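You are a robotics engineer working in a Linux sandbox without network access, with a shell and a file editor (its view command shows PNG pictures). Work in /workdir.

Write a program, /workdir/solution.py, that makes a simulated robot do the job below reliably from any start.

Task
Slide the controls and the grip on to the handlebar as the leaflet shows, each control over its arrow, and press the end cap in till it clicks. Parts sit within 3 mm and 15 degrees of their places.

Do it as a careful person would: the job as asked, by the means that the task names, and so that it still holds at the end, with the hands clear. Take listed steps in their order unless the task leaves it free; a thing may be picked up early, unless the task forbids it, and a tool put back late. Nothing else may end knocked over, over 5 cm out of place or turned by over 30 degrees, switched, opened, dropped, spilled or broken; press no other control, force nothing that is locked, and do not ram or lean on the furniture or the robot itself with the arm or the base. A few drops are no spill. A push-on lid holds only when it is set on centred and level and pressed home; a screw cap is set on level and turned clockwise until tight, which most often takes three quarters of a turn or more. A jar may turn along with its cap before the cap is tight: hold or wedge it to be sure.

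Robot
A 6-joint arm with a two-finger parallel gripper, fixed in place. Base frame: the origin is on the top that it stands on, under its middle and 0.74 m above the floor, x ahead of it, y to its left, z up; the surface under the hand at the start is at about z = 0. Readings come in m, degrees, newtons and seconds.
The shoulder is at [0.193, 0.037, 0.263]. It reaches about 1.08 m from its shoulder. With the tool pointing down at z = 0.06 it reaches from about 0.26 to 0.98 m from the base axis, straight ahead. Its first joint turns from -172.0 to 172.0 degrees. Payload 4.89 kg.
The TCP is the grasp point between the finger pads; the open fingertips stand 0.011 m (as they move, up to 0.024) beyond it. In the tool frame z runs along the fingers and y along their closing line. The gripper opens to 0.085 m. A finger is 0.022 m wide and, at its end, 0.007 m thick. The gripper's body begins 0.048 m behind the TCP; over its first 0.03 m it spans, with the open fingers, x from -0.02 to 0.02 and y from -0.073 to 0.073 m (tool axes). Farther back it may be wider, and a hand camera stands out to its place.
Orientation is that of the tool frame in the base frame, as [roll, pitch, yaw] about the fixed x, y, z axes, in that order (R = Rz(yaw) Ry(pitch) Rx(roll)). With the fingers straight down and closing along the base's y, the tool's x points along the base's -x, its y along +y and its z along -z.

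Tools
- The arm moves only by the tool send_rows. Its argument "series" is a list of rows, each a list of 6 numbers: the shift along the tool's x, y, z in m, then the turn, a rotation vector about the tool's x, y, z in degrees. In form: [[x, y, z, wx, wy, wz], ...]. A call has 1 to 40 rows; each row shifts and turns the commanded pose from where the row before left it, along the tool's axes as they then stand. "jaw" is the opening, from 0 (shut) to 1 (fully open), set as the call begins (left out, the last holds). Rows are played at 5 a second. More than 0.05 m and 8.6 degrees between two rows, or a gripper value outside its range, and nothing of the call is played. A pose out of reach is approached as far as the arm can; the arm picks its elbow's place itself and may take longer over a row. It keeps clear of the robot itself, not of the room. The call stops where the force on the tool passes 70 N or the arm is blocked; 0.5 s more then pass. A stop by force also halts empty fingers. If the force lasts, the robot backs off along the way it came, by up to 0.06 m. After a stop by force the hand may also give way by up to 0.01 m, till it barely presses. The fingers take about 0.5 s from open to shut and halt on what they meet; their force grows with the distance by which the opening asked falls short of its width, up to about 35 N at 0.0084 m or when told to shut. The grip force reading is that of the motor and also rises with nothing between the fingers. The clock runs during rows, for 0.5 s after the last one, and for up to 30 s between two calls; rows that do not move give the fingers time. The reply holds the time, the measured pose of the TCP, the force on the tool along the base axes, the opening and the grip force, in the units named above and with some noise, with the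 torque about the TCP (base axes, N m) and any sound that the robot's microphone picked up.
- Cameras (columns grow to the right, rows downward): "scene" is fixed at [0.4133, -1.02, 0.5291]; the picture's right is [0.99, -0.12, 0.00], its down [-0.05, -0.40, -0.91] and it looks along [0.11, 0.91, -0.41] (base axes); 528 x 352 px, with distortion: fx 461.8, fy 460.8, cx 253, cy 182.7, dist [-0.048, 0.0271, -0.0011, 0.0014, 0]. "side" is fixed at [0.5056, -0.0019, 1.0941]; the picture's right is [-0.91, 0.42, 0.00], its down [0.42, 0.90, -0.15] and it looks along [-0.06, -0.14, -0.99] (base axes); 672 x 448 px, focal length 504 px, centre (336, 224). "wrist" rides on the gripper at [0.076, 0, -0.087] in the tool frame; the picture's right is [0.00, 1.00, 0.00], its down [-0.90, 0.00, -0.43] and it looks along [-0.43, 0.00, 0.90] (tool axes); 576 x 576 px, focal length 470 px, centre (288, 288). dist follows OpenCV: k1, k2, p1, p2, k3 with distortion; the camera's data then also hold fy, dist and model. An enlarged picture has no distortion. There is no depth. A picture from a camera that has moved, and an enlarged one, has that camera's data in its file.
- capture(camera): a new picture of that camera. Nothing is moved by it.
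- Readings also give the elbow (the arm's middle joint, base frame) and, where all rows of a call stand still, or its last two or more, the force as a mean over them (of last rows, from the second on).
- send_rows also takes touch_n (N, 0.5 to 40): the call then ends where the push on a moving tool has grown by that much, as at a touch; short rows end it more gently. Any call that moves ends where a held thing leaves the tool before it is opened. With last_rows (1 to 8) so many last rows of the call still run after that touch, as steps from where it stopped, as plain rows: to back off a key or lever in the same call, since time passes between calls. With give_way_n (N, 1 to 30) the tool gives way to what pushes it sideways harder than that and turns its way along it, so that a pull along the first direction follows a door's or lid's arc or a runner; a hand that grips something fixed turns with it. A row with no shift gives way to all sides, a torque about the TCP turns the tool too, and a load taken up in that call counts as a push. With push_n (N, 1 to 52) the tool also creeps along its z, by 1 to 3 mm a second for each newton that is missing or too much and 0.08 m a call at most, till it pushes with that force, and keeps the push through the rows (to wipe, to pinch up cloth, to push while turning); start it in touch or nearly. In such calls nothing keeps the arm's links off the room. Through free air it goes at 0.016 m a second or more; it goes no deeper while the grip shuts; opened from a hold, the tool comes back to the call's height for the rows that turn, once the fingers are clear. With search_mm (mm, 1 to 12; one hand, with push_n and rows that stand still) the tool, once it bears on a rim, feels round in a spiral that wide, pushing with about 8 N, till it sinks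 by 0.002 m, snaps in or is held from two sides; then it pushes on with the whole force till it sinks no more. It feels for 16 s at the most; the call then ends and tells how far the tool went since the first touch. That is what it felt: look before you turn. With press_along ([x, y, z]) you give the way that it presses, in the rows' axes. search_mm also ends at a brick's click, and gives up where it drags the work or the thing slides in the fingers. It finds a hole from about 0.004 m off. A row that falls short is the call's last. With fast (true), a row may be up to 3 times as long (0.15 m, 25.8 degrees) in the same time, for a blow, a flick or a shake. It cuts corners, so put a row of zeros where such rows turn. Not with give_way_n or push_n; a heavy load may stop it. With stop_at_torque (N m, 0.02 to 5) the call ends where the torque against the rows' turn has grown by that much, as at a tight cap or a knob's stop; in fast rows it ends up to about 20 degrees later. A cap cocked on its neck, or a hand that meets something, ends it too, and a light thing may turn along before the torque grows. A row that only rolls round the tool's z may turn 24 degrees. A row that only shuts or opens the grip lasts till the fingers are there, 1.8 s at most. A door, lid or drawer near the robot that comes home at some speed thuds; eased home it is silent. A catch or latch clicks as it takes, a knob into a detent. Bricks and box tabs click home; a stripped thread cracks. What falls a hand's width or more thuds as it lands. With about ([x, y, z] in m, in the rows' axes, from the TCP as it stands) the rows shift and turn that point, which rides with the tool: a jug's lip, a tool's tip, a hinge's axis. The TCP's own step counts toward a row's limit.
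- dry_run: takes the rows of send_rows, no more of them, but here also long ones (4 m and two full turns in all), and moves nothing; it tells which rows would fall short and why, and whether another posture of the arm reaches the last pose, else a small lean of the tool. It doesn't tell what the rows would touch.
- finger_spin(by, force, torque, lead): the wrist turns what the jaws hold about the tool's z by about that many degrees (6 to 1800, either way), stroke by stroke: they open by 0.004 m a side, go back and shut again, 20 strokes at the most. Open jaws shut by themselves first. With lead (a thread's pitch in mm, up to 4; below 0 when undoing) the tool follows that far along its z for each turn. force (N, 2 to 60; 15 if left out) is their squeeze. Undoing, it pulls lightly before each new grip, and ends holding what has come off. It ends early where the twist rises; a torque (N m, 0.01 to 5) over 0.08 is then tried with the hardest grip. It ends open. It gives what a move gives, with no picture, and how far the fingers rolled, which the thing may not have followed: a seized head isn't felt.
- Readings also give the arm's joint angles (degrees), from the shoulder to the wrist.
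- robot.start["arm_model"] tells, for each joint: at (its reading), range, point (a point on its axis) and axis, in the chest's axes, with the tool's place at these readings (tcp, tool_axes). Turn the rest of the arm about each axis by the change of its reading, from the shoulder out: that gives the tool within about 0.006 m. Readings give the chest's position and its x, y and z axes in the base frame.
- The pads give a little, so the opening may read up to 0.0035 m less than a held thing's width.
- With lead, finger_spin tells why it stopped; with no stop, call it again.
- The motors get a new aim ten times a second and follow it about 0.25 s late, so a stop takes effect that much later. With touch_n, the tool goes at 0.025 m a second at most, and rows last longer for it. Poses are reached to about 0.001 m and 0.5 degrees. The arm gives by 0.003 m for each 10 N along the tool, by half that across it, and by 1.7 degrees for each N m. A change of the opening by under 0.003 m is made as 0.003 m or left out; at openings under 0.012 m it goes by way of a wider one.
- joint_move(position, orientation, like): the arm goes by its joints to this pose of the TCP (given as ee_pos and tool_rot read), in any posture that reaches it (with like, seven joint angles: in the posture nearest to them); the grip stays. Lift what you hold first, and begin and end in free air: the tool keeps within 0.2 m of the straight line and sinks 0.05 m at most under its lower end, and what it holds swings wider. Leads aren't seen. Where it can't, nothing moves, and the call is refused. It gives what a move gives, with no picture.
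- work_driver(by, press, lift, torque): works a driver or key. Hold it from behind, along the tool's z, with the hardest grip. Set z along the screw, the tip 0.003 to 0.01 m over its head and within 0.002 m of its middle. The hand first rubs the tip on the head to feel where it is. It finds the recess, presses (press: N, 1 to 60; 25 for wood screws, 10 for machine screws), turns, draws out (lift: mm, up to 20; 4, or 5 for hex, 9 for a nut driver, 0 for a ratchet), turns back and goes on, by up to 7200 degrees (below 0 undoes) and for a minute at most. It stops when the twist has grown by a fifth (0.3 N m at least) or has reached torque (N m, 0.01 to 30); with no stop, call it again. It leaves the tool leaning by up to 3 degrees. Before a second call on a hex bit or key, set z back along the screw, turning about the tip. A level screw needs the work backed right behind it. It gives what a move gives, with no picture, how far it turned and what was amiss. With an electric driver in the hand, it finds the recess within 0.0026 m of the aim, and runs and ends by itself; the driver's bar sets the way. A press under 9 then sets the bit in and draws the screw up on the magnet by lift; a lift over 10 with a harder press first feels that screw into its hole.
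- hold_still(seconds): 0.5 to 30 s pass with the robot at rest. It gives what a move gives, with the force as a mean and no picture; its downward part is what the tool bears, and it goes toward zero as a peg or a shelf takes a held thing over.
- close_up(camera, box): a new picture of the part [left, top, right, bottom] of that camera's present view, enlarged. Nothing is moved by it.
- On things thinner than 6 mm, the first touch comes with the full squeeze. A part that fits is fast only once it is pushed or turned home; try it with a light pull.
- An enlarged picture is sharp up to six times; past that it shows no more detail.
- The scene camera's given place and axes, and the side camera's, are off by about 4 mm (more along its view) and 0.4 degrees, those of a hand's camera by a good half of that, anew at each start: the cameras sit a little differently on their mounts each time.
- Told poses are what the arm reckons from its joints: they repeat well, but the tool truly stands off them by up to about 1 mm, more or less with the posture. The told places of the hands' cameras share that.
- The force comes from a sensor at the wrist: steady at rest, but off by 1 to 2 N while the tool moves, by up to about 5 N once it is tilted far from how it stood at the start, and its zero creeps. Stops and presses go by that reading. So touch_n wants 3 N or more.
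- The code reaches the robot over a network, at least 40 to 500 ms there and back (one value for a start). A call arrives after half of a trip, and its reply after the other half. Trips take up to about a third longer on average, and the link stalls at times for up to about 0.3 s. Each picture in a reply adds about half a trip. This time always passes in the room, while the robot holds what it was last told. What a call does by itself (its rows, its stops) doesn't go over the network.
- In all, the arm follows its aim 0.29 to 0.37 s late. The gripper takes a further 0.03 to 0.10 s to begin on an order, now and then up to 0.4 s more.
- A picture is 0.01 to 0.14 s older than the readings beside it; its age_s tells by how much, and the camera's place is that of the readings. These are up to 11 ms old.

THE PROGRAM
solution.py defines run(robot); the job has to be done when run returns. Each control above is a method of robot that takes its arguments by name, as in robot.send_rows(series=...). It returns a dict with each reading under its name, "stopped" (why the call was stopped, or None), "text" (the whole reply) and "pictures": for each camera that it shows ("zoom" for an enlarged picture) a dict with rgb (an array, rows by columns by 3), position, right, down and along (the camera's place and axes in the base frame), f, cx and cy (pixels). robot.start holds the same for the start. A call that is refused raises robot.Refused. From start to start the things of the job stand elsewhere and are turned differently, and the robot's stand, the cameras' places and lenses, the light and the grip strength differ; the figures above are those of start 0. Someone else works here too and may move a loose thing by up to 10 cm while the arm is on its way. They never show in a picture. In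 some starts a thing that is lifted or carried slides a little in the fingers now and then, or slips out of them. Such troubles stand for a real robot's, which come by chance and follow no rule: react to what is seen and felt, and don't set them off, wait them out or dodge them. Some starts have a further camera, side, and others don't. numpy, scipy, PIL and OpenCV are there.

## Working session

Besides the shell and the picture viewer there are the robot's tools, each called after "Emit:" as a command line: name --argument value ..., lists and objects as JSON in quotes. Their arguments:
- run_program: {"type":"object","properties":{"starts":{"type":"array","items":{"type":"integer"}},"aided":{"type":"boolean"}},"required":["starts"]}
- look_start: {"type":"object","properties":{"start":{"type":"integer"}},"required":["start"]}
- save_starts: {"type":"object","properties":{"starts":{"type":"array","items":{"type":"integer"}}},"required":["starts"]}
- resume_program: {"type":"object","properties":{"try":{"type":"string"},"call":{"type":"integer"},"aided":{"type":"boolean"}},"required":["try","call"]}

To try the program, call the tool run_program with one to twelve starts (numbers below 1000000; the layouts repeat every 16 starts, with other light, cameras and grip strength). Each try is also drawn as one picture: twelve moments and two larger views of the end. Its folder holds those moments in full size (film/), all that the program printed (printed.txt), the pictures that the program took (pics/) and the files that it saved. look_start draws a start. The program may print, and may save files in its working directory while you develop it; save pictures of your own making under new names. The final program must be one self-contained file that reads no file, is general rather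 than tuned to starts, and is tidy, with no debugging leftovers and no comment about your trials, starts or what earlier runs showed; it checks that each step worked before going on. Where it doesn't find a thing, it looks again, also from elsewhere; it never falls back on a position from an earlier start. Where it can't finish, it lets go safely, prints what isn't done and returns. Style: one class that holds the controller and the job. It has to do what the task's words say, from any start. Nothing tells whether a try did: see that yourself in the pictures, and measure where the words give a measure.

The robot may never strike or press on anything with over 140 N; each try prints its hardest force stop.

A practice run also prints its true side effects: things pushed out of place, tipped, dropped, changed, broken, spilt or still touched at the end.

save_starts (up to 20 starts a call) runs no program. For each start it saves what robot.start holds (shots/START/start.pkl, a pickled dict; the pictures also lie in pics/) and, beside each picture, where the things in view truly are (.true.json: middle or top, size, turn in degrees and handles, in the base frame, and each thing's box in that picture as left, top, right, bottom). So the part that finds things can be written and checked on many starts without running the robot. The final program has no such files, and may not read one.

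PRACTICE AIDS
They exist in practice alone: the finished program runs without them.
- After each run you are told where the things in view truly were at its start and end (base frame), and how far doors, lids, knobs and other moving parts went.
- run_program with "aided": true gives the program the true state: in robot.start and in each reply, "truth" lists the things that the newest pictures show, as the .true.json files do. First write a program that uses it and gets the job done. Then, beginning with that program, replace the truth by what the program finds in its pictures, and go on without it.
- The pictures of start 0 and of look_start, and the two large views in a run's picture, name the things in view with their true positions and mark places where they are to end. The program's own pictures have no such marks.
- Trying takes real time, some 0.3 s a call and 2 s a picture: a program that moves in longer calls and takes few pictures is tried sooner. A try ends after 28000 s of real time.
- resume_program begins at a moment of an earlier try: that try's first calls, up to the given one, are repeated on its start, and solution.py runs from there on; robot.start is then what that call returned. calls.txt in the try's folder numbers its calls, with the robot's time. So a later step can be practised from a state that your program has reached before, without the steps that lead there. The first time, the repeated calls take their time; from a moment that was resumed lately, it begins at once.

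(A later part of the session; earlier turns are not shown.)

```bash
cd /workdir && sed -n 1,330p src/e_job.py
```

```text
    # ---- finding the parts

    def forget(self, name):
        self.loose.pop(name, None)
        self.merits.pop(name, None)

    def spot_parts(self, view):
        """Bring what is known of the loose parts in line with an overview, the best matches first."""
        names = [name for name in ORDER if name not in self.fitted]
        self.mask(view, *names)
        for name, pose in list(self.loose.items()):
            in_sight, right = showing(SHAPES[name], pose, view)
            if in_sight > 0.75 and right < 0.35:
                self.forget(name)
            elif right > 0.35 and self.merits[name] > SURE:
                names.remove(name)
        self.mask(view, *names, None)
        matches = []
        for name in names:
            for place in blobs(view, MARK[name]):
                if self.room_gaps(place[None] * (1, 1, 0) + 0.04 * UP)[0] > 0.005:
                    merit, _, pose = find_part(name, view, place, self.floor(place), RESTS[name][:1])[0]
                    matches.append((merit, name, pose, place))
        self.claim(view, names, [match[:3] for match in matches], SURE)
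        matches = [match[:3] for match in matches] + [
            (merit - 0.04, name, pose) for _, name, _, place in matches
            if name in names and not sample(view.hidden, project(view, place[None])[0])[0]
            for merit, _, pose in find_part(name, view, place, self.floor(place), RESTS[name][1:])[:1]]
        self.claim(view, names, matches, 0.4)

    def claim(self, view, names, matches, enough):
        """Give each of the names its best match that no better one overlaps, and strike it off."""
        for merit, name, pose in sorted(matches, key=lambda match: -match[0]):
            canvas = draw(SHAPES[name], pose, view)[0]
            if merit > enough and name in names and np.mean(view.hidden[(canvas > 0) & (canvas != GREY)]) < 0.4:
                names.remove(name)
                view.hidden |= grown(canvas * (canvas != GREY), 0.004 * view.f)
                middle = apply(pose, SHAPES[name].middle)
                rivals = [n for n, other in self.loose.items()
                          if n == name or norm(apply(other, SHAPES[n].middle) - middle) < 0.025]
                if all(merit > self.merits[n] for n in rivals):
                    for rival in rivals:
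                        self.forget(rival)
                    self.loose[name], self.merits[name] = pose, merit

    def survey(self, *first):
        """Look over the bench, from one place after another, until all the loose parts are known for sure."""
        places = [(-0.17, 0, 0), (0.2, -0.03, 0), (0, -0.2, 10), (0.05, 0.1, 20), (-0.3, -0.1, 15), (0.35, 0.05, 20),
                  (0.3, -0.25, 10)]
        self.survey_count += 1
        for point, slant in [(point, 5) for point in first] + [(apply(self.kit, (x, y, 0.02)), s) for x, y, s in places]:
            if all(name in self.fitted or self.merits.get(name, 0) > SURE for name in ORDER):
                return
            try:
                self.look_from(point, 0.48, slant + 8 * (self.survey_count % 3 - 1))
            except RuntimeError:
                continue
            self.spot_parts(self.picture())

    def locate(self, name):
        """Measure where and how a loose part lies, from above and from two sides."""
        shape = SHAPES[name]
        if name not in self.loose:
            self.survey()
        if name not in self.loose:
            raise RuntimeError("it isn't to be seen")
        point, size = apply(self.loose[name], shape.middle), 2 * shape.radius + 0.045
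        self.look_from(point, 0.3, 10, without=name)
        self.spot_parts(self.picture())
        if len(self.loose) + len(self.fitted) < len(ORDER):
            self.survey(point)
        if name not in self.loose:
            raise RuntimeError("it isn't to be seen")
        if norm(apply(self.loose[name], shape.middle) - point) > 0.02 or not self.in_view(point):
            point = apply(self.loose[name], shape.middle)
            self.look_from(point, 0.3, 10, without=name)
        views = [self.mask(self.picture(point, size + 0.02), name)]
        matches = find_part(name, views[0], point, self.floor(point), RESTS[name])
        if matches[0][0] < 0.4:
            self.forget(name)
            raise RuntimeError("it isn't where it was")
        point, used = apply(matches[0][2], shape.middle), []
        for _ in range(2):
            used.append(self.look_from(point, 0.28, 44, used, without=name))
            views.append(self.mask(self.picture(point, size), name))
        pose, share = self.best_fit(name, views, matches)
        if share < 0.5:
            self.forget(name)
            raise RuntimeError("its outline doesn't fit")
        self.loose[name], self.merits[name] = pose, max(share, SURE + 0.01)

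    def in_view(self, point):
        local = apply(inv(self.tool @ self.lens), point)
        return local[2] < 0.43 and angle(local, UP) < 10

    def best_fit(self, name, views, matches):
        """Refine the likeliest ways of lying, level and askew, and keep the one that fits best."""
        shape, starts, fits = SHAPES[name], {}, []
        for merit, up, pose in matches:
            if merit > matches[0][0] - 0.15:
                starts.setdefault(up, pose)
        for tip in [(0, 0)] + [20 * turn(z=a)[:2, 0] for a in range(0, 360, 90)]:
            for up, pose in starts.items():
                pivot = frame(apply(pose, shape.middle), self.kit[:3, :3])
                pose, share, _ = refine(shape, pivot @ turn(*tip) @ inv(pivot) @ pose, views,
                                        (15, 15, 12, 20, 20, 20), (9, 6, 4, 2.5, 1.5, 1, 0.7))
                skin = apply(pose, shape.skin)
                afloat = abs(np.min(skin[:, 2] - self.floor(skin, -2 * MM)))
                fits.append((pose, share - 25 * max(0, afloat - 2 * MM) - 0.03 * (up != (0, 0, 1))))
            if max(share for _, share in fits) > 0.85:
                break
        pose, share = max(fits, key=lambda fit: fit[1])
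        if angle(pose[:3, 2], UP) < 7:
            middle = apply(pose, shape.middle)
            level = resting(shape, UP, heading(pose[:3, 0]), middle, self.floor(middle))
            level, level_share, _ = refine(shape, level, views, (3, 3, 0.7, 0.01, 0.01, 5), (2.5, 1.5, 1, 0.7))
            if level_share > share - 0.07:
                return level, level_share
        return pose, share

    def check_hold(self):
        """Make sure that the part is still in the fingers and measure how it sits there."""
        if not self.holding():
            raise RuntimeError("it isn't in the fingers as it should be")
        held, soft = self.held, self.held.name == "grip"
        shape = squashed(SHAPES[held.name], self.reply["opening"] / 0.032 if soft else 1)
        play = (6, 1.5, 6, 4 if soft else 0.6, 10, 4 if soft else 8)
        view = self.picture(apply(self.tool @ held.pose, shape.middle), 2 * shape.radius + 0.025)
        z = held.pose[:3, 2] * (1, 0, 1)
        z = z / norm(z) if norm(z) > 0.5 else UP
        axes = (view.tool @ frame(axes=np.c_[np.cross((0, 1, 0), z), (0, 1, 0), z]))[:3, :3]
        fits = []
        for slid, tipped in itertools.product(((0, 0, 0), (0, 0, -0.007), (0, 0, 0.007)), (0, -14, 14)):
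            pivot = frame(apply(view.tool, (0, 0, 0.013)), axes)
            start = pivot @ frame(slid) @ turn(y=tipped) @ inv(pivot) @ view.tool @ held.pose
            fits.append(refine(shape, start, [view], play, (4, 2.5, 1.5, 1, 0.6, 0.4), axes)[:2])
            if fits[-1][1] > 0.8:
                break
        pose, share = max(fits, key=lambda fit: fit[1])
        if share < 0.45:
            raise RuntimeError("its outline in the fingers doesn't fit")
        if held.name in ROUND:
            pose = pose @ turn(z=heading((inv(pose) @ view.tool)[:3, 1]) - 90 * np.sign(held.pose[1, 1]))
        held.pose = inv(view.tool) @ pose

    # ---- planning

    def seat(self, name):
        height, azimuth = SEATS[name]
        return self.stand @ frame(height * MM * UP) @ turn(z=azimuth)

    def way_out(self, tool, opening, things):
        """A pose to which the open hand can draw straight back, or None."""
        back = -tool[:3, 2]
        for length, way in itertools.product((0.06, 0.1), (back, UP, back * (1, 1, 0.3))):
            clear = frame(length * way / norm(way)) @ tool
            if self.clearance(joints_for(clear), opening, things) > 0.008 and self.free_line(tool, clear, opening, things):
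                return clear
        return None

    def plan_mount(self, name, hold, width, margin=1.2 * MM, yaws=None):
        """How to take a part, held thus, down the bar, and how far above its seat to let it go."""
        things, opening, best = self.things(name), width + 0.008, None
        for yaw in yaws or range(0, 360, 30 if name in ROUND else 360):
            seat = self.seat(name) @ turn(z=yaw)
            tool = seat @ inv(hold)
            over = raised(tool, BAR_TOP + 0.02 - seat[2, 3])
            joints = joints_for(over)
            if tool[2, 0] < -0.2 or tool[2, 2] > -0.25 or joints is None or joints_for(tool) is None:
                continue
            cost = 0.02 * angle(tool[:3, 2], -UP) + 0.15 * max(0, abs(joints[4] - 90) - 45) \
                + 0.1 * max(0, abs(joints[5]) - 130) + 0.1 * max(0, 45 - joints[2]) + 0.002 * abs(joints[5])
            if best and cost > best.cost:
                continue
            drop = next((drop for drop in np.arange(0, 0.02 + 0.012 * (margin < 0.002), 0.002)
                         if self.clearance(joints_for(raised(tool, drop)), opening, things) > min(margin + MM, 2.2 * MM)), None)
            if drop is None or not self.free_line(raised(tool, drop + 0.008), over, opening, things, margin):
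                continue
            gap = self.clearance(joints_for(raised(tool, drop + 0.008)), opening, things)
            cost += 0.35 * drop / MM + 0.8 * max(0, 7 - gap / MM)
            if best is None or cost < best.cost:
                if self.way_off(name, raised(tool, drop), hold, opening) is not None:
                    best = SimpleNamespace(cost=cost, yaw=yaw, seat=seat, tool=tool, over=over, drop=drop, opening=opening)
        return best

    def way_off(self, name, tool, hold, opening):
        """A pose to which the open hand can draw back from a part on the bar, or None."""
        things = self.things(name, tool @ hold, -2.5 * MM)
        away, over = self.way_out(tool, opening, things), raised(tool, max(0.03, BAR_TOP + 0.03 - (tool @ hold)[2, 3]))
        return over if away is None and self.free_line(tool, over, opening, things) else away

    def plan_turn(self, name, pose):
        """How to grip a part on the bar and turn it to its arrow, or part of the way there."""
        error = 0 if name in ROUND else heading((inv(pose) @ self.seat(name))[:3, 0])
        others = self.things(name)
        ranked = sorted(grasps(name), key=lambda grasp: off_axis(grasp[0]) - min(bearing(*grasp), 20))
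        for share, (where, grasp) in itertools.product((1, 0.6, 0.3), ranked):
            for twin in [twin for twin in twins(name, pose) if twin[2, 2] > 0]:
                tool, opening = twin @ grasp, where.width + 0.008
                if tool[2, 0] < -0.2 or tool[2, 2] > -0.25 or bearing(where, grasp) < 5:
                    continue
                way = [raised(twin, 1.5 * MM) @ turn(z=yaw) @ grasp
                       for yaw in np.linspace(0, share * error, int(abs(share * error) / 4) + 2)]
                if all(self.clearance(joints_for(at), opening, others) > 1.5 * MM for at in [tool] + way[::-1]):
                    near = self.way_off(name, tool, inv(grasp), opening)
                    if near is not None and self.way_off(name, way[-1], inv(grasp), opening) is not None:
                        end = way[-1]
                        while (end @ inv(grasp))[2, 3] > SEATS[name][0] * MM + MM and share == 1 \
                                and self.clearance(joints_for(raised(end, -MM)), opening, others) > 2 * MM:
                            end = raised(end, -MM)
                        return SimpleNamespace(tool=tool, near=near, way=way, end=end, hold=inv(grasp),
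                                               width=where.width, opening=opening)
        raise RuntimeError("the hand can't get at it on the bar")

    def picks(self, name, pose, costs):
        """The free ways to pick up a part that lies at this pose, best first.

        costs maps the numbers of the grasps that will do to what they cost later on.
        """
        shape, queue = SHAPES[name], []
        for twin, (number, cost) in itertools.product(twins(name, pose), costs.items()):
            where, grasp = grasps(name)[number]
            tool = twin @ grasp
            if tool[2, 2] < -0.4:
                cost += 0.01 * angle(tool[:3, 2], -UP) + 3 * self.setbacks[name, number]
                queue += [(cost + tight - min(bearing(where, grasp), 20), len(queue) + k, None,
                           SimpleNamespace(cost=cost + tight, part=twin, tool=tool, where=where, width=where.width,
                                           number=number, opening=min(where.width + slack, OPEN), slack=slack))
                          for k, (slack, tight) in enumerate(((0.016, 0), (0.009, 0.5), (0.0055, 3)))]
        others, things = self.things(name), self.things(name, pose)
        heapq.heapify(queue)
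        while queue:
            _, number, lifted, pick = heapq.heappop(queue)
            if not lifted:
                full = bearing(pick.where, inv(pick.part) @ pick.tool)
                tips = apply(pick.tool, np.concatenate([hand_at(round(w, 3)).tips for w in (pick.width, pick.opening)]))
                pick.tool = raised(pick.tool, max(0, np.max(self.floor(tips, pick.slack / 4) + 0.002 - tips[:, 2])))
                length = bearing(pick.where, inv(pick.part) @ pick.tool)
                if length > min(5.5, 0.6 * full):
                    pick.cost -= min(length, 20)
                    heapq.heappush(queue, (pick.cost, number, True, pick))
                continue
            joints = joints_for(pick.tool)
            if min(self.clearance(joints, pick.width, others), self.clearance(joints, pick.opening, things)) > 1.2 * MM:
                pick.near, pick.hold = self.way_out(pick.tool, pick.opening, things), inv(pick.tool) @ pick.part
                core = apply(pick.hold, 0.8 * shape.skin[::6] + 0.2 * shape.middle)
                for pick.lifted in (raised(pick.tool, 0.05), pick.near) if pick.near is not None else ():
                    if self.free_line(raised(pick.tool, 0.003), pick.lifted, pick.width, others, load=core):
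                        yield pick
                        break

    def free_places(self, name, near):
        """Level places with room round them, within easy reach, the nearest first."""
        things = self.things(name)
        grid = apply(self.kit, [(x, y, 0) for x in np.arange(-0.33, 0.42, 0.03) for y in np.arange(-0.31, 0.1, 0.03)])
        span = SHAPES[name].radius + 0.012
        grid[:, 2] = self.floor(grid)
        room = cKDTree(things.points[:, :2]).query(grid[:, :2])[0] - span
        good = (self.floor(grid, span) == self.floor(grid, -span)) & (grid[:, 2] < 0.015) & (room > 0.03) \
            & (self.room_gaps(grid + 0.15 * UP) > 0.12)
        cost = norm(grid - near, axis=1) + 4 * np.maximum(0, 0.1 - room) \
            + 3 * np.maximum(0, np.abs(norm(grid - SHOULDER * (1, 1, 0), axis=1) - 0.56) - 0.08)
        places = []
        for place in grid[good][np.argsort(cost[good])]:
            if all(norm(place - other) > 0.1 for other in places):
                places.append(place)
        return places[:4]

    def plan_put(self, name, hold, width, targets):
        """How to set a part, held thus, down at the first of these poses that the hand can manage."""
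        things = self.things(name)
        for target, drop in itertools.product(targets, (0, 0.003)):
            tool = raised(target, drop) @ inv(hold)
            if tool[2, 2] < -0.35 and self.clearance(joints_for(tool), width + 0.01, things) > 1.2 * MM \
                    and self.free_line(tool, raised(tool, 0.05), width, things, MM):
                away = self.way_out(raised(tool, MM), width + 0.01, self.things(name, target, -2.5 * MM))
                if away is not None:
                    return SimpleNamespace(target=target, tool=tool, away=away, opening=width + 0.01)
        return None

    def plan(self, name):
        """Choose a pick, and the poses to set the part down at if it can't go to the bar from that pick."""
        pose, shape = self.loose[name], SHAPES[name]
        mounts = {number: self.plan_mount(name, inv(grasp), where.width, 5.5 * MM)
                  for number, (where, grasp) in enumerate(grasps(name))
                  if fit_for_bar(name, where, grasp)}
        costs = {number: mount.cost + off_axis(grasps(name)[number][0]) for number, mount in mounts.items() if mount}
        if not costs:
            raise RuntimeError("the hand can't take it down the bar")
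        ideal = min(cost - min(bearing(*grasps(name)[number]), 20) for number, cost in costs.items())
        direct = next(self.picks(name, pose, costs), None)
        if direct and direct.cost < ideal + 8:
            return direct, None
        places = self.free_places(name, pose[:3, 3])
        targets = []
        for place, yaw in itertools.product(places, range(0, 360, 360 if name in ROUND else 20)):
            target = resting(shape, UP, yaw, place, place[2])
            then = next(self.picks(name, target, costs), None)
            if then and (direct is None or then.cost < direct.cost - 5):
                targets += [(then.cost + 0.01 * len(targets), twin) for twin in twins(name, target) if twin[2, 2] > 0]
        stages = [[target for _, target in sorted(targets, key=lambda pair: pair[0])]]
        if direct is None:
            stages += [[resting(shape, up, yaw, place, place[2]) for place in places for yaw in range(0, 360, 30)]
                       for up in HALFWAY.get(name, []) if angle(up, UP) < angle(pose[:3, 2], UP) - 30]
        for targets in filter(None, stages):
            upright = {number: off_axis(where) for number, (where, grasp) in enumerate(grasps(name))
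                       if (targets[0] @ grasp)[2, 2] < -0.35}
            for pick in self.picks(name, pose, upright):
                if self.plan_put(name, pick.hold, pick.width, targets):
                    return pick, targets
        if direct is None:
            raise RuntimeError("the hand can't get at it")
        return direct, None

    # ---- handling

    def take(self, name, pick):
        """Shut the fingers on the part, after a last look from close by."""
        shape = SHAPES[name]
        self.set_jaw(pick.opening)
        self.travel(pick.near)
        view = self.mask(self.picture(apply(pick.part, shape.middle), 2 * shape.radius + 0.03), name)
        pose, share, _ = refine(shape, pick.part, [view], (3, 3, 0.15, 0.2, 0.2, 0.2 if name in ROUND else 4),
                                (3, 2, 1.2, 0.8))
        if share < 0.4 or norm(pose[:3, 3] - pick.part[:3, 3]) > 0.005:
            raise RuntimeError("it isn't where it was")
        pick.tool = pose @ inv(pick.hold)
        self.shut_on(name, pick)
```

```bash
cd /workdir && sed -n 331,800p src/e_job.py
```

```text
    def shut_on(self, name, pick):
        """Bring the open fingers round the part and shut them; the rubber grip is only squeezed lightly."""
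        tool = pick.tool
        if self.slide(tool @ twist(0.6 * step_between(tool, pick.near))) or self.slide(tool, 0.004, touch_n=6):
            self.slide(pick.near)
            raise RuntimeError("the fingers met something")
        self.set_jaw(GRIP_JAW if name == "grip" else 0)
        width = self.reply["opening"]
        if not max(pick.width - 0.003 * (1 + (name == "grip")), self.jaw) < width < pick.width + 0.003:
            self.set_jaw(pick.opening)
            self.slide(pick.near)
            raise RuntimeError("the fingers didn't shut on it")
        self.held = SimpleNamespace(name=name, pose=pick.hold, width=pick.width,
                                    least=max(width - 0.003, (width + self.jaw) / 2))
        self.held.pose = inv(self.tool) @ tool @ pick.hold

    def pick_up(self, name, pick):
        lift = frame((pick.lifted - pick.tool)[:3, 3])
        self.take(name, pick)
        self.forget(name)
        self.slide(lift @ self.asked, 0.01)
        self.check_hold()

    def holding(self):
        return self.held is not None and self.held.least < self.reply["opening"] < self.held.width + 0.004

    def let_go(self, opening, away):
        """Open the fingers and draw them back by this shift."""
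        self.held = None
        self.set_jaw(opening)
        self.slide(frame(away) @ self.asked, 0.01)

    def put_down(self, targets=None):
        """Set the held part down, at one of these poses or else wherever there is room, and let go."""
        held, shape = self.held, SHAPES[self.held.name]
        now = self.tool @ held.pose
        anywhere = [resting(shape, up, heading(now[:3, 0]) + yaw, place, place[2])
                    for up in (UP, now[2, :3], -held.pose[2, :3]) for place in self.free_places(held.name, now[:3, 3])
                    for yaw in sorted(range(-180, 180, 30), key=abs)]
        put = self.plan_put(held.name, held.pose, held.width, (targets or []) + anywhere)
        if put is None:
            raise RuntimeError("there is no room to set it down")
        self.travel(raised(put.tool, 0.05))
        if not self.slide(raised(put.tool, 0.012), 0.012):
            self.slide(raised(put.tool, -0.0007), 0.001, touch_n=3.5)
        if self.holding():
            self.loose[held.name], self.merits[held.name] = put.target, SURE + 0.01
        self.let_go(put.opening, (put.away - put.tool)[:3, 3])

    def beside(self, over):
        """A pose near this one from which the camera sees the bar's end past the fingers and the part."""
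        view = SimpleNamespace(pose=self.lens, f=self.focal, centre=self.pixels / 2)
        size = (self.pixels,) * 2
        covered = grown(draw(hand_at(round(self.held.width, 3)).shape, np.eye(4), view, size)[0]
                        | draw(SHAPES[self.held.name], self.held.pose, view, size)[0], 25)
        things = self.things()
        for distance, azimuth in itertools.product((0.04, 0.05, 0.06, 0.07, 0.085), range(0, 360, 20)):
            tool = frame(distance * turn(z=azimuth)[:3, 0]) @ over
            rim = project(view, apply(inv(tool) @ self.stand, BORE.corners))[0]
            if not sample(covered, rim, 1).any() and self.clearance(joints_for(tool), self.held.width, things) > 0.012:
                return tool
        raise RuntimeError("the bar's end can't be seen past it")

    def sight_bar(self):
        """Measure the bar's end and shift the stand, with what is on it, to suit."""
        view = self.picture(apply(self.stand, BAR_TOP * UP), 0.055)
        fits = [refine(BORE, self.stand @ frame((x, y, 0)), [view], (5, 5, 0.3, 0.01, 0.01, 0.01), (3, 2, 1, 0.5))[:2]
                for x, y in itertools.product((0, -0.006, 0.006), repeat=2)]
        stand, share = max(fits, key=lambda fit: fit[1])
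        if share < 0.6:
            raise RuntimeError("the bar's end isn't where it was")
        moved = frame((stand - self.stand)[:3, 3] * (1, 1, 0))
        self.stand = moved @ self.stand
        self.fitted = {name: moved @ pose for name, pose in self.fitted.items()}

    def side_push(self, unloaded):
        return (np.array(self.reply["contact_force"]) - unloaded) * (1, 1, 0)

    def thread(self, mount, unloaded):
        """Start the part on the bar by light pecks, following the push of its chamfer; gives whether that is over."""
        entry = raised(mount.tool, BAR_TOP - mount.seat[2, 3])
        for offset in [0 * UP] + [1.8 * MM * turn(z=azimuth)[:3, 0] for azimuth in (0, 180, 90, 270)]:
            aim, height = frame(offset) @ entry, 0.0045
            self.slide(raised(aim, height), 0.006)
            for _ in range(5):
                stopped = self.follow([raised(aim, h) for h in np.arange(height, -0.008, -0.0007)], touch_n=3.5)
                before, height = height, self.tool[2, 3] - entry[2, 3] + 0.0007
                if not stopped or height < -0.0045 or not self.holding():
                    return True
                push = self.side_push(unloaded)
                aim = frame((self.tool - aim)[:3, 3] * (1, 1, 0)) @ aim
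                if norm(push) > 0.55:
                    aim = frame(0.6 * MM * push / norm(push)) @ aim
                elif height > before - 0.0005:
                    break
        return False

    def lower(self, end, unloaded):
        """Guide the held part down the bar to the tool's pose end, giving way where the bar pushes it aside."""
        end = frame((self.asked - end)[:3, 3] * (1, 1, 0)) @ end
        stops = 0
        while self.holding() and stops < 4 and self.asked[2, 3] - end[2, 3] > 0.0005:
            left = self.asked[2, 3] - end[2, 3]
            end = frame(np.clip(self.side_push(unloaded) / 7000, -MM, MM)) @ end
            if left > 0.006:
                stopped = self.slide(raised(end, max(0.004, left - 0.03)), 0.003, touch_n=5)
            else:
                stopped = self.slide(end, 0.001, touch_n=4)
            stops = stops + 1 + (left < 0.006) if stopped else 0

    def mount(self):
        """Take the held part to the bar, thread it on, guide it down and let go."""
        name = self.held.name
        mount = self.plan_mount(name, self.held.pose, self.held.width)
        for _ in range(3):
            if mount is None:
                raise RuntimeError("it sits too awkwardly in the fingers")
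            self.travel(self.beside(mount.over))
            self.sight_bar()
            self.check_hold()
            mount = self.plan_mount(name, self.held.pose, self.held.width, yaws=[mount.yaw])
            if mount is None:
                continue
            self.slide(mount.over)
            unloaded = self.feel()
            self.fitted[name] = mount.seat
            if self.thread(mount, unloaded):
                self.lower(raised(mount.tool, mount.drop), unloaded)
                depth = BAR_TOP - (self.tool @ self.held.pose)[2, 3]
                if not self.holding() or depth > min(0.03, (BAR_TOP - mount.seat[2, 3]) / 2):
                    self.leave_on_bar(mount.opening)
                    return
            self.slide(mount.over)
            del self.fitted[name]
        raise RuntimeError("it won't go on to the bar")

    def leave_on_bar(self, opening):
        away = self.way_off(self.held.name, self.tool, self.held.pose, opening)
        self.let_go(opening, -0.06 * self.tool[:3, 2] if away is None else (away - self.tool)[:3, 3])

    def inspect(self, name):
        """Measure from two sides how a part sits on the bar; gives None if it isn't there."""
        seat, shape = self.seat(name), SHAPES[name]
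        point, views, used = apply(seat, (0, 0, shape.middle[2] + 0.01)), [], []
        for side in (-40, 40):
            used.append(self.look_from(point, 0.28, 52, used, None if name in ROUND else heading(seat[:3, 0]) + side, name))
            views.append(self.mask_stack(self.picture(point, 0.16), name))
        pose, share = refine(shape, seat, views, (0.7, 0.7, 5, 2, 2, 8), (4, 2.5, 1.5, 1, 0.7))[:2]
        if share > 0.7:
            return pose
        views = [self.mask_stack(self.picture(), name)] + views
        starts = [raised(seat, high) @ turn(z=yaw) for high in np.arange(0, BAR_TOP - seat[2, 3], 0.006)
                  for yaw in range(0, 360, 360 if name in ROUND else 15)]
        starts.sort(key=lambda start: -sum(showing(shape, start, view)[1] for view in views))
        fits = [(pose, share)] + [refine(shape, start, views, (0.7, 0.7, 5, 2, 2, 8), (4, 2.5, 1.5, 1, 0.7))[:2]
                                  for start in starts[:5]]
        pose, share = max(fits, key=lambda fit: fit[1])
        return pose if share > 0.5 else None

    def seated(self, name):
        """Whether the part was last seen close enough to its place."""
        error = inv(self.seat(name)) @ self.fitted[name]
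        return error[2, 3] < 2.6 * MM and (name in ROUND or abs(heading(error[:3, 0])) < 8)

    def reseat(self, name):
        """Grip a part that is on the bar, turn it over its arrow and guide it down."""
        pose = self.fitted[name]
        pose = frame(np.r_[self.stand[:2, 3], pose[2, 3]]) @ turn(z=heading(pose[:3, 0]))
        plan = self.plan_turn(name, pose)
        self.set_jaw(plan.opening)
        self.travel(plan.near)
        unloaded = self.feel()
        self.shut_on(name, plan)
        if not self.follow(plan.way, touch_n=12):
            self.lower(plan.end, unloaded)
        self.fitted[name] = self.tool @ self.held.pose
        self.leave_on_bar(plan.opening)

    def press_cap(self):
        """Push the end cap home with the shut fingers, harder each time until it clicks."""
        self.set_jaw(0)
        top = apply(self.stand, (0, 0, self.fitted["cap"][2, 3] + RING_HEIGHTS["cap"] * MM))
        things = self.things()
        options = [frame(top + (fingertip(0) + 0.02) * UP) @ hand_axes(azimuth, 0) for azimuth in range(0, 360, 30)]
        options = [tool for tool in options if self.clearance(joints_for(tool), 0, things) > 0.012]
        if not options:
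            raise RuntimeError("the hand can't get over it")
        tool = min(options, key=lambda tool: np.abs(joints_for(tool) - self.joints).max())
        self.travel(tool)
        self.slide(raised(tool, -0.025), 0.002, touch_n=4)
        for force in (15, 30, 45):
            self.send([STILL] * 15, push_n=force)
            if self.clicked:
                break
        self.slide(raised(tool, 0.04))

    def fetch(self, name):
        """Take a loose part to the bar or, where no grip on it allows that, set it down in a better way."""
        self.locate(name)
        pick, targets = self.plan(name)
        self.setbacks[name, pick.number] += 1
        self.pick_up(name, pick)
        if targets:
            self.put_down(targets)
        else:
            self.mount()

    def fit(self, name):
        """Get one part on to its seat."""
        reason = "it doesn't stay at its place"
        for _ in range(14):
            try:
                self.recover()
                if name not in self.fitted:
                    self.fetch(name)
                    continue
                pose = self.inspect(name)
                if pose is None:
                    del self.fitted[name]
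                    continue
                self.fitted[name] = pose
                if name == "cap" and not self.clicked:
                    self.press_cap()
                elif self.seated(name):
                    return
                else:
                    self.reseat(name)
            except RuntimeError as error:
                reason = error
                print(f"{name}: {error}")
        raise RuntimeError(f"the {name} isn't fitted: {reason}")

    def recover(self):
        """After a setback, set down what the hand still holds."""
        if self.holding():
            self.put_down()
        self.held = None

    def run(self):
        try:
            self.find_stand()
            self.survey()
            for name in ORDER:
                self.fit(name)
        except RuntimeError as error:
            print(f"Not done: {error}")


def run(robot):
    HandlebarFitter(robot).run()
```

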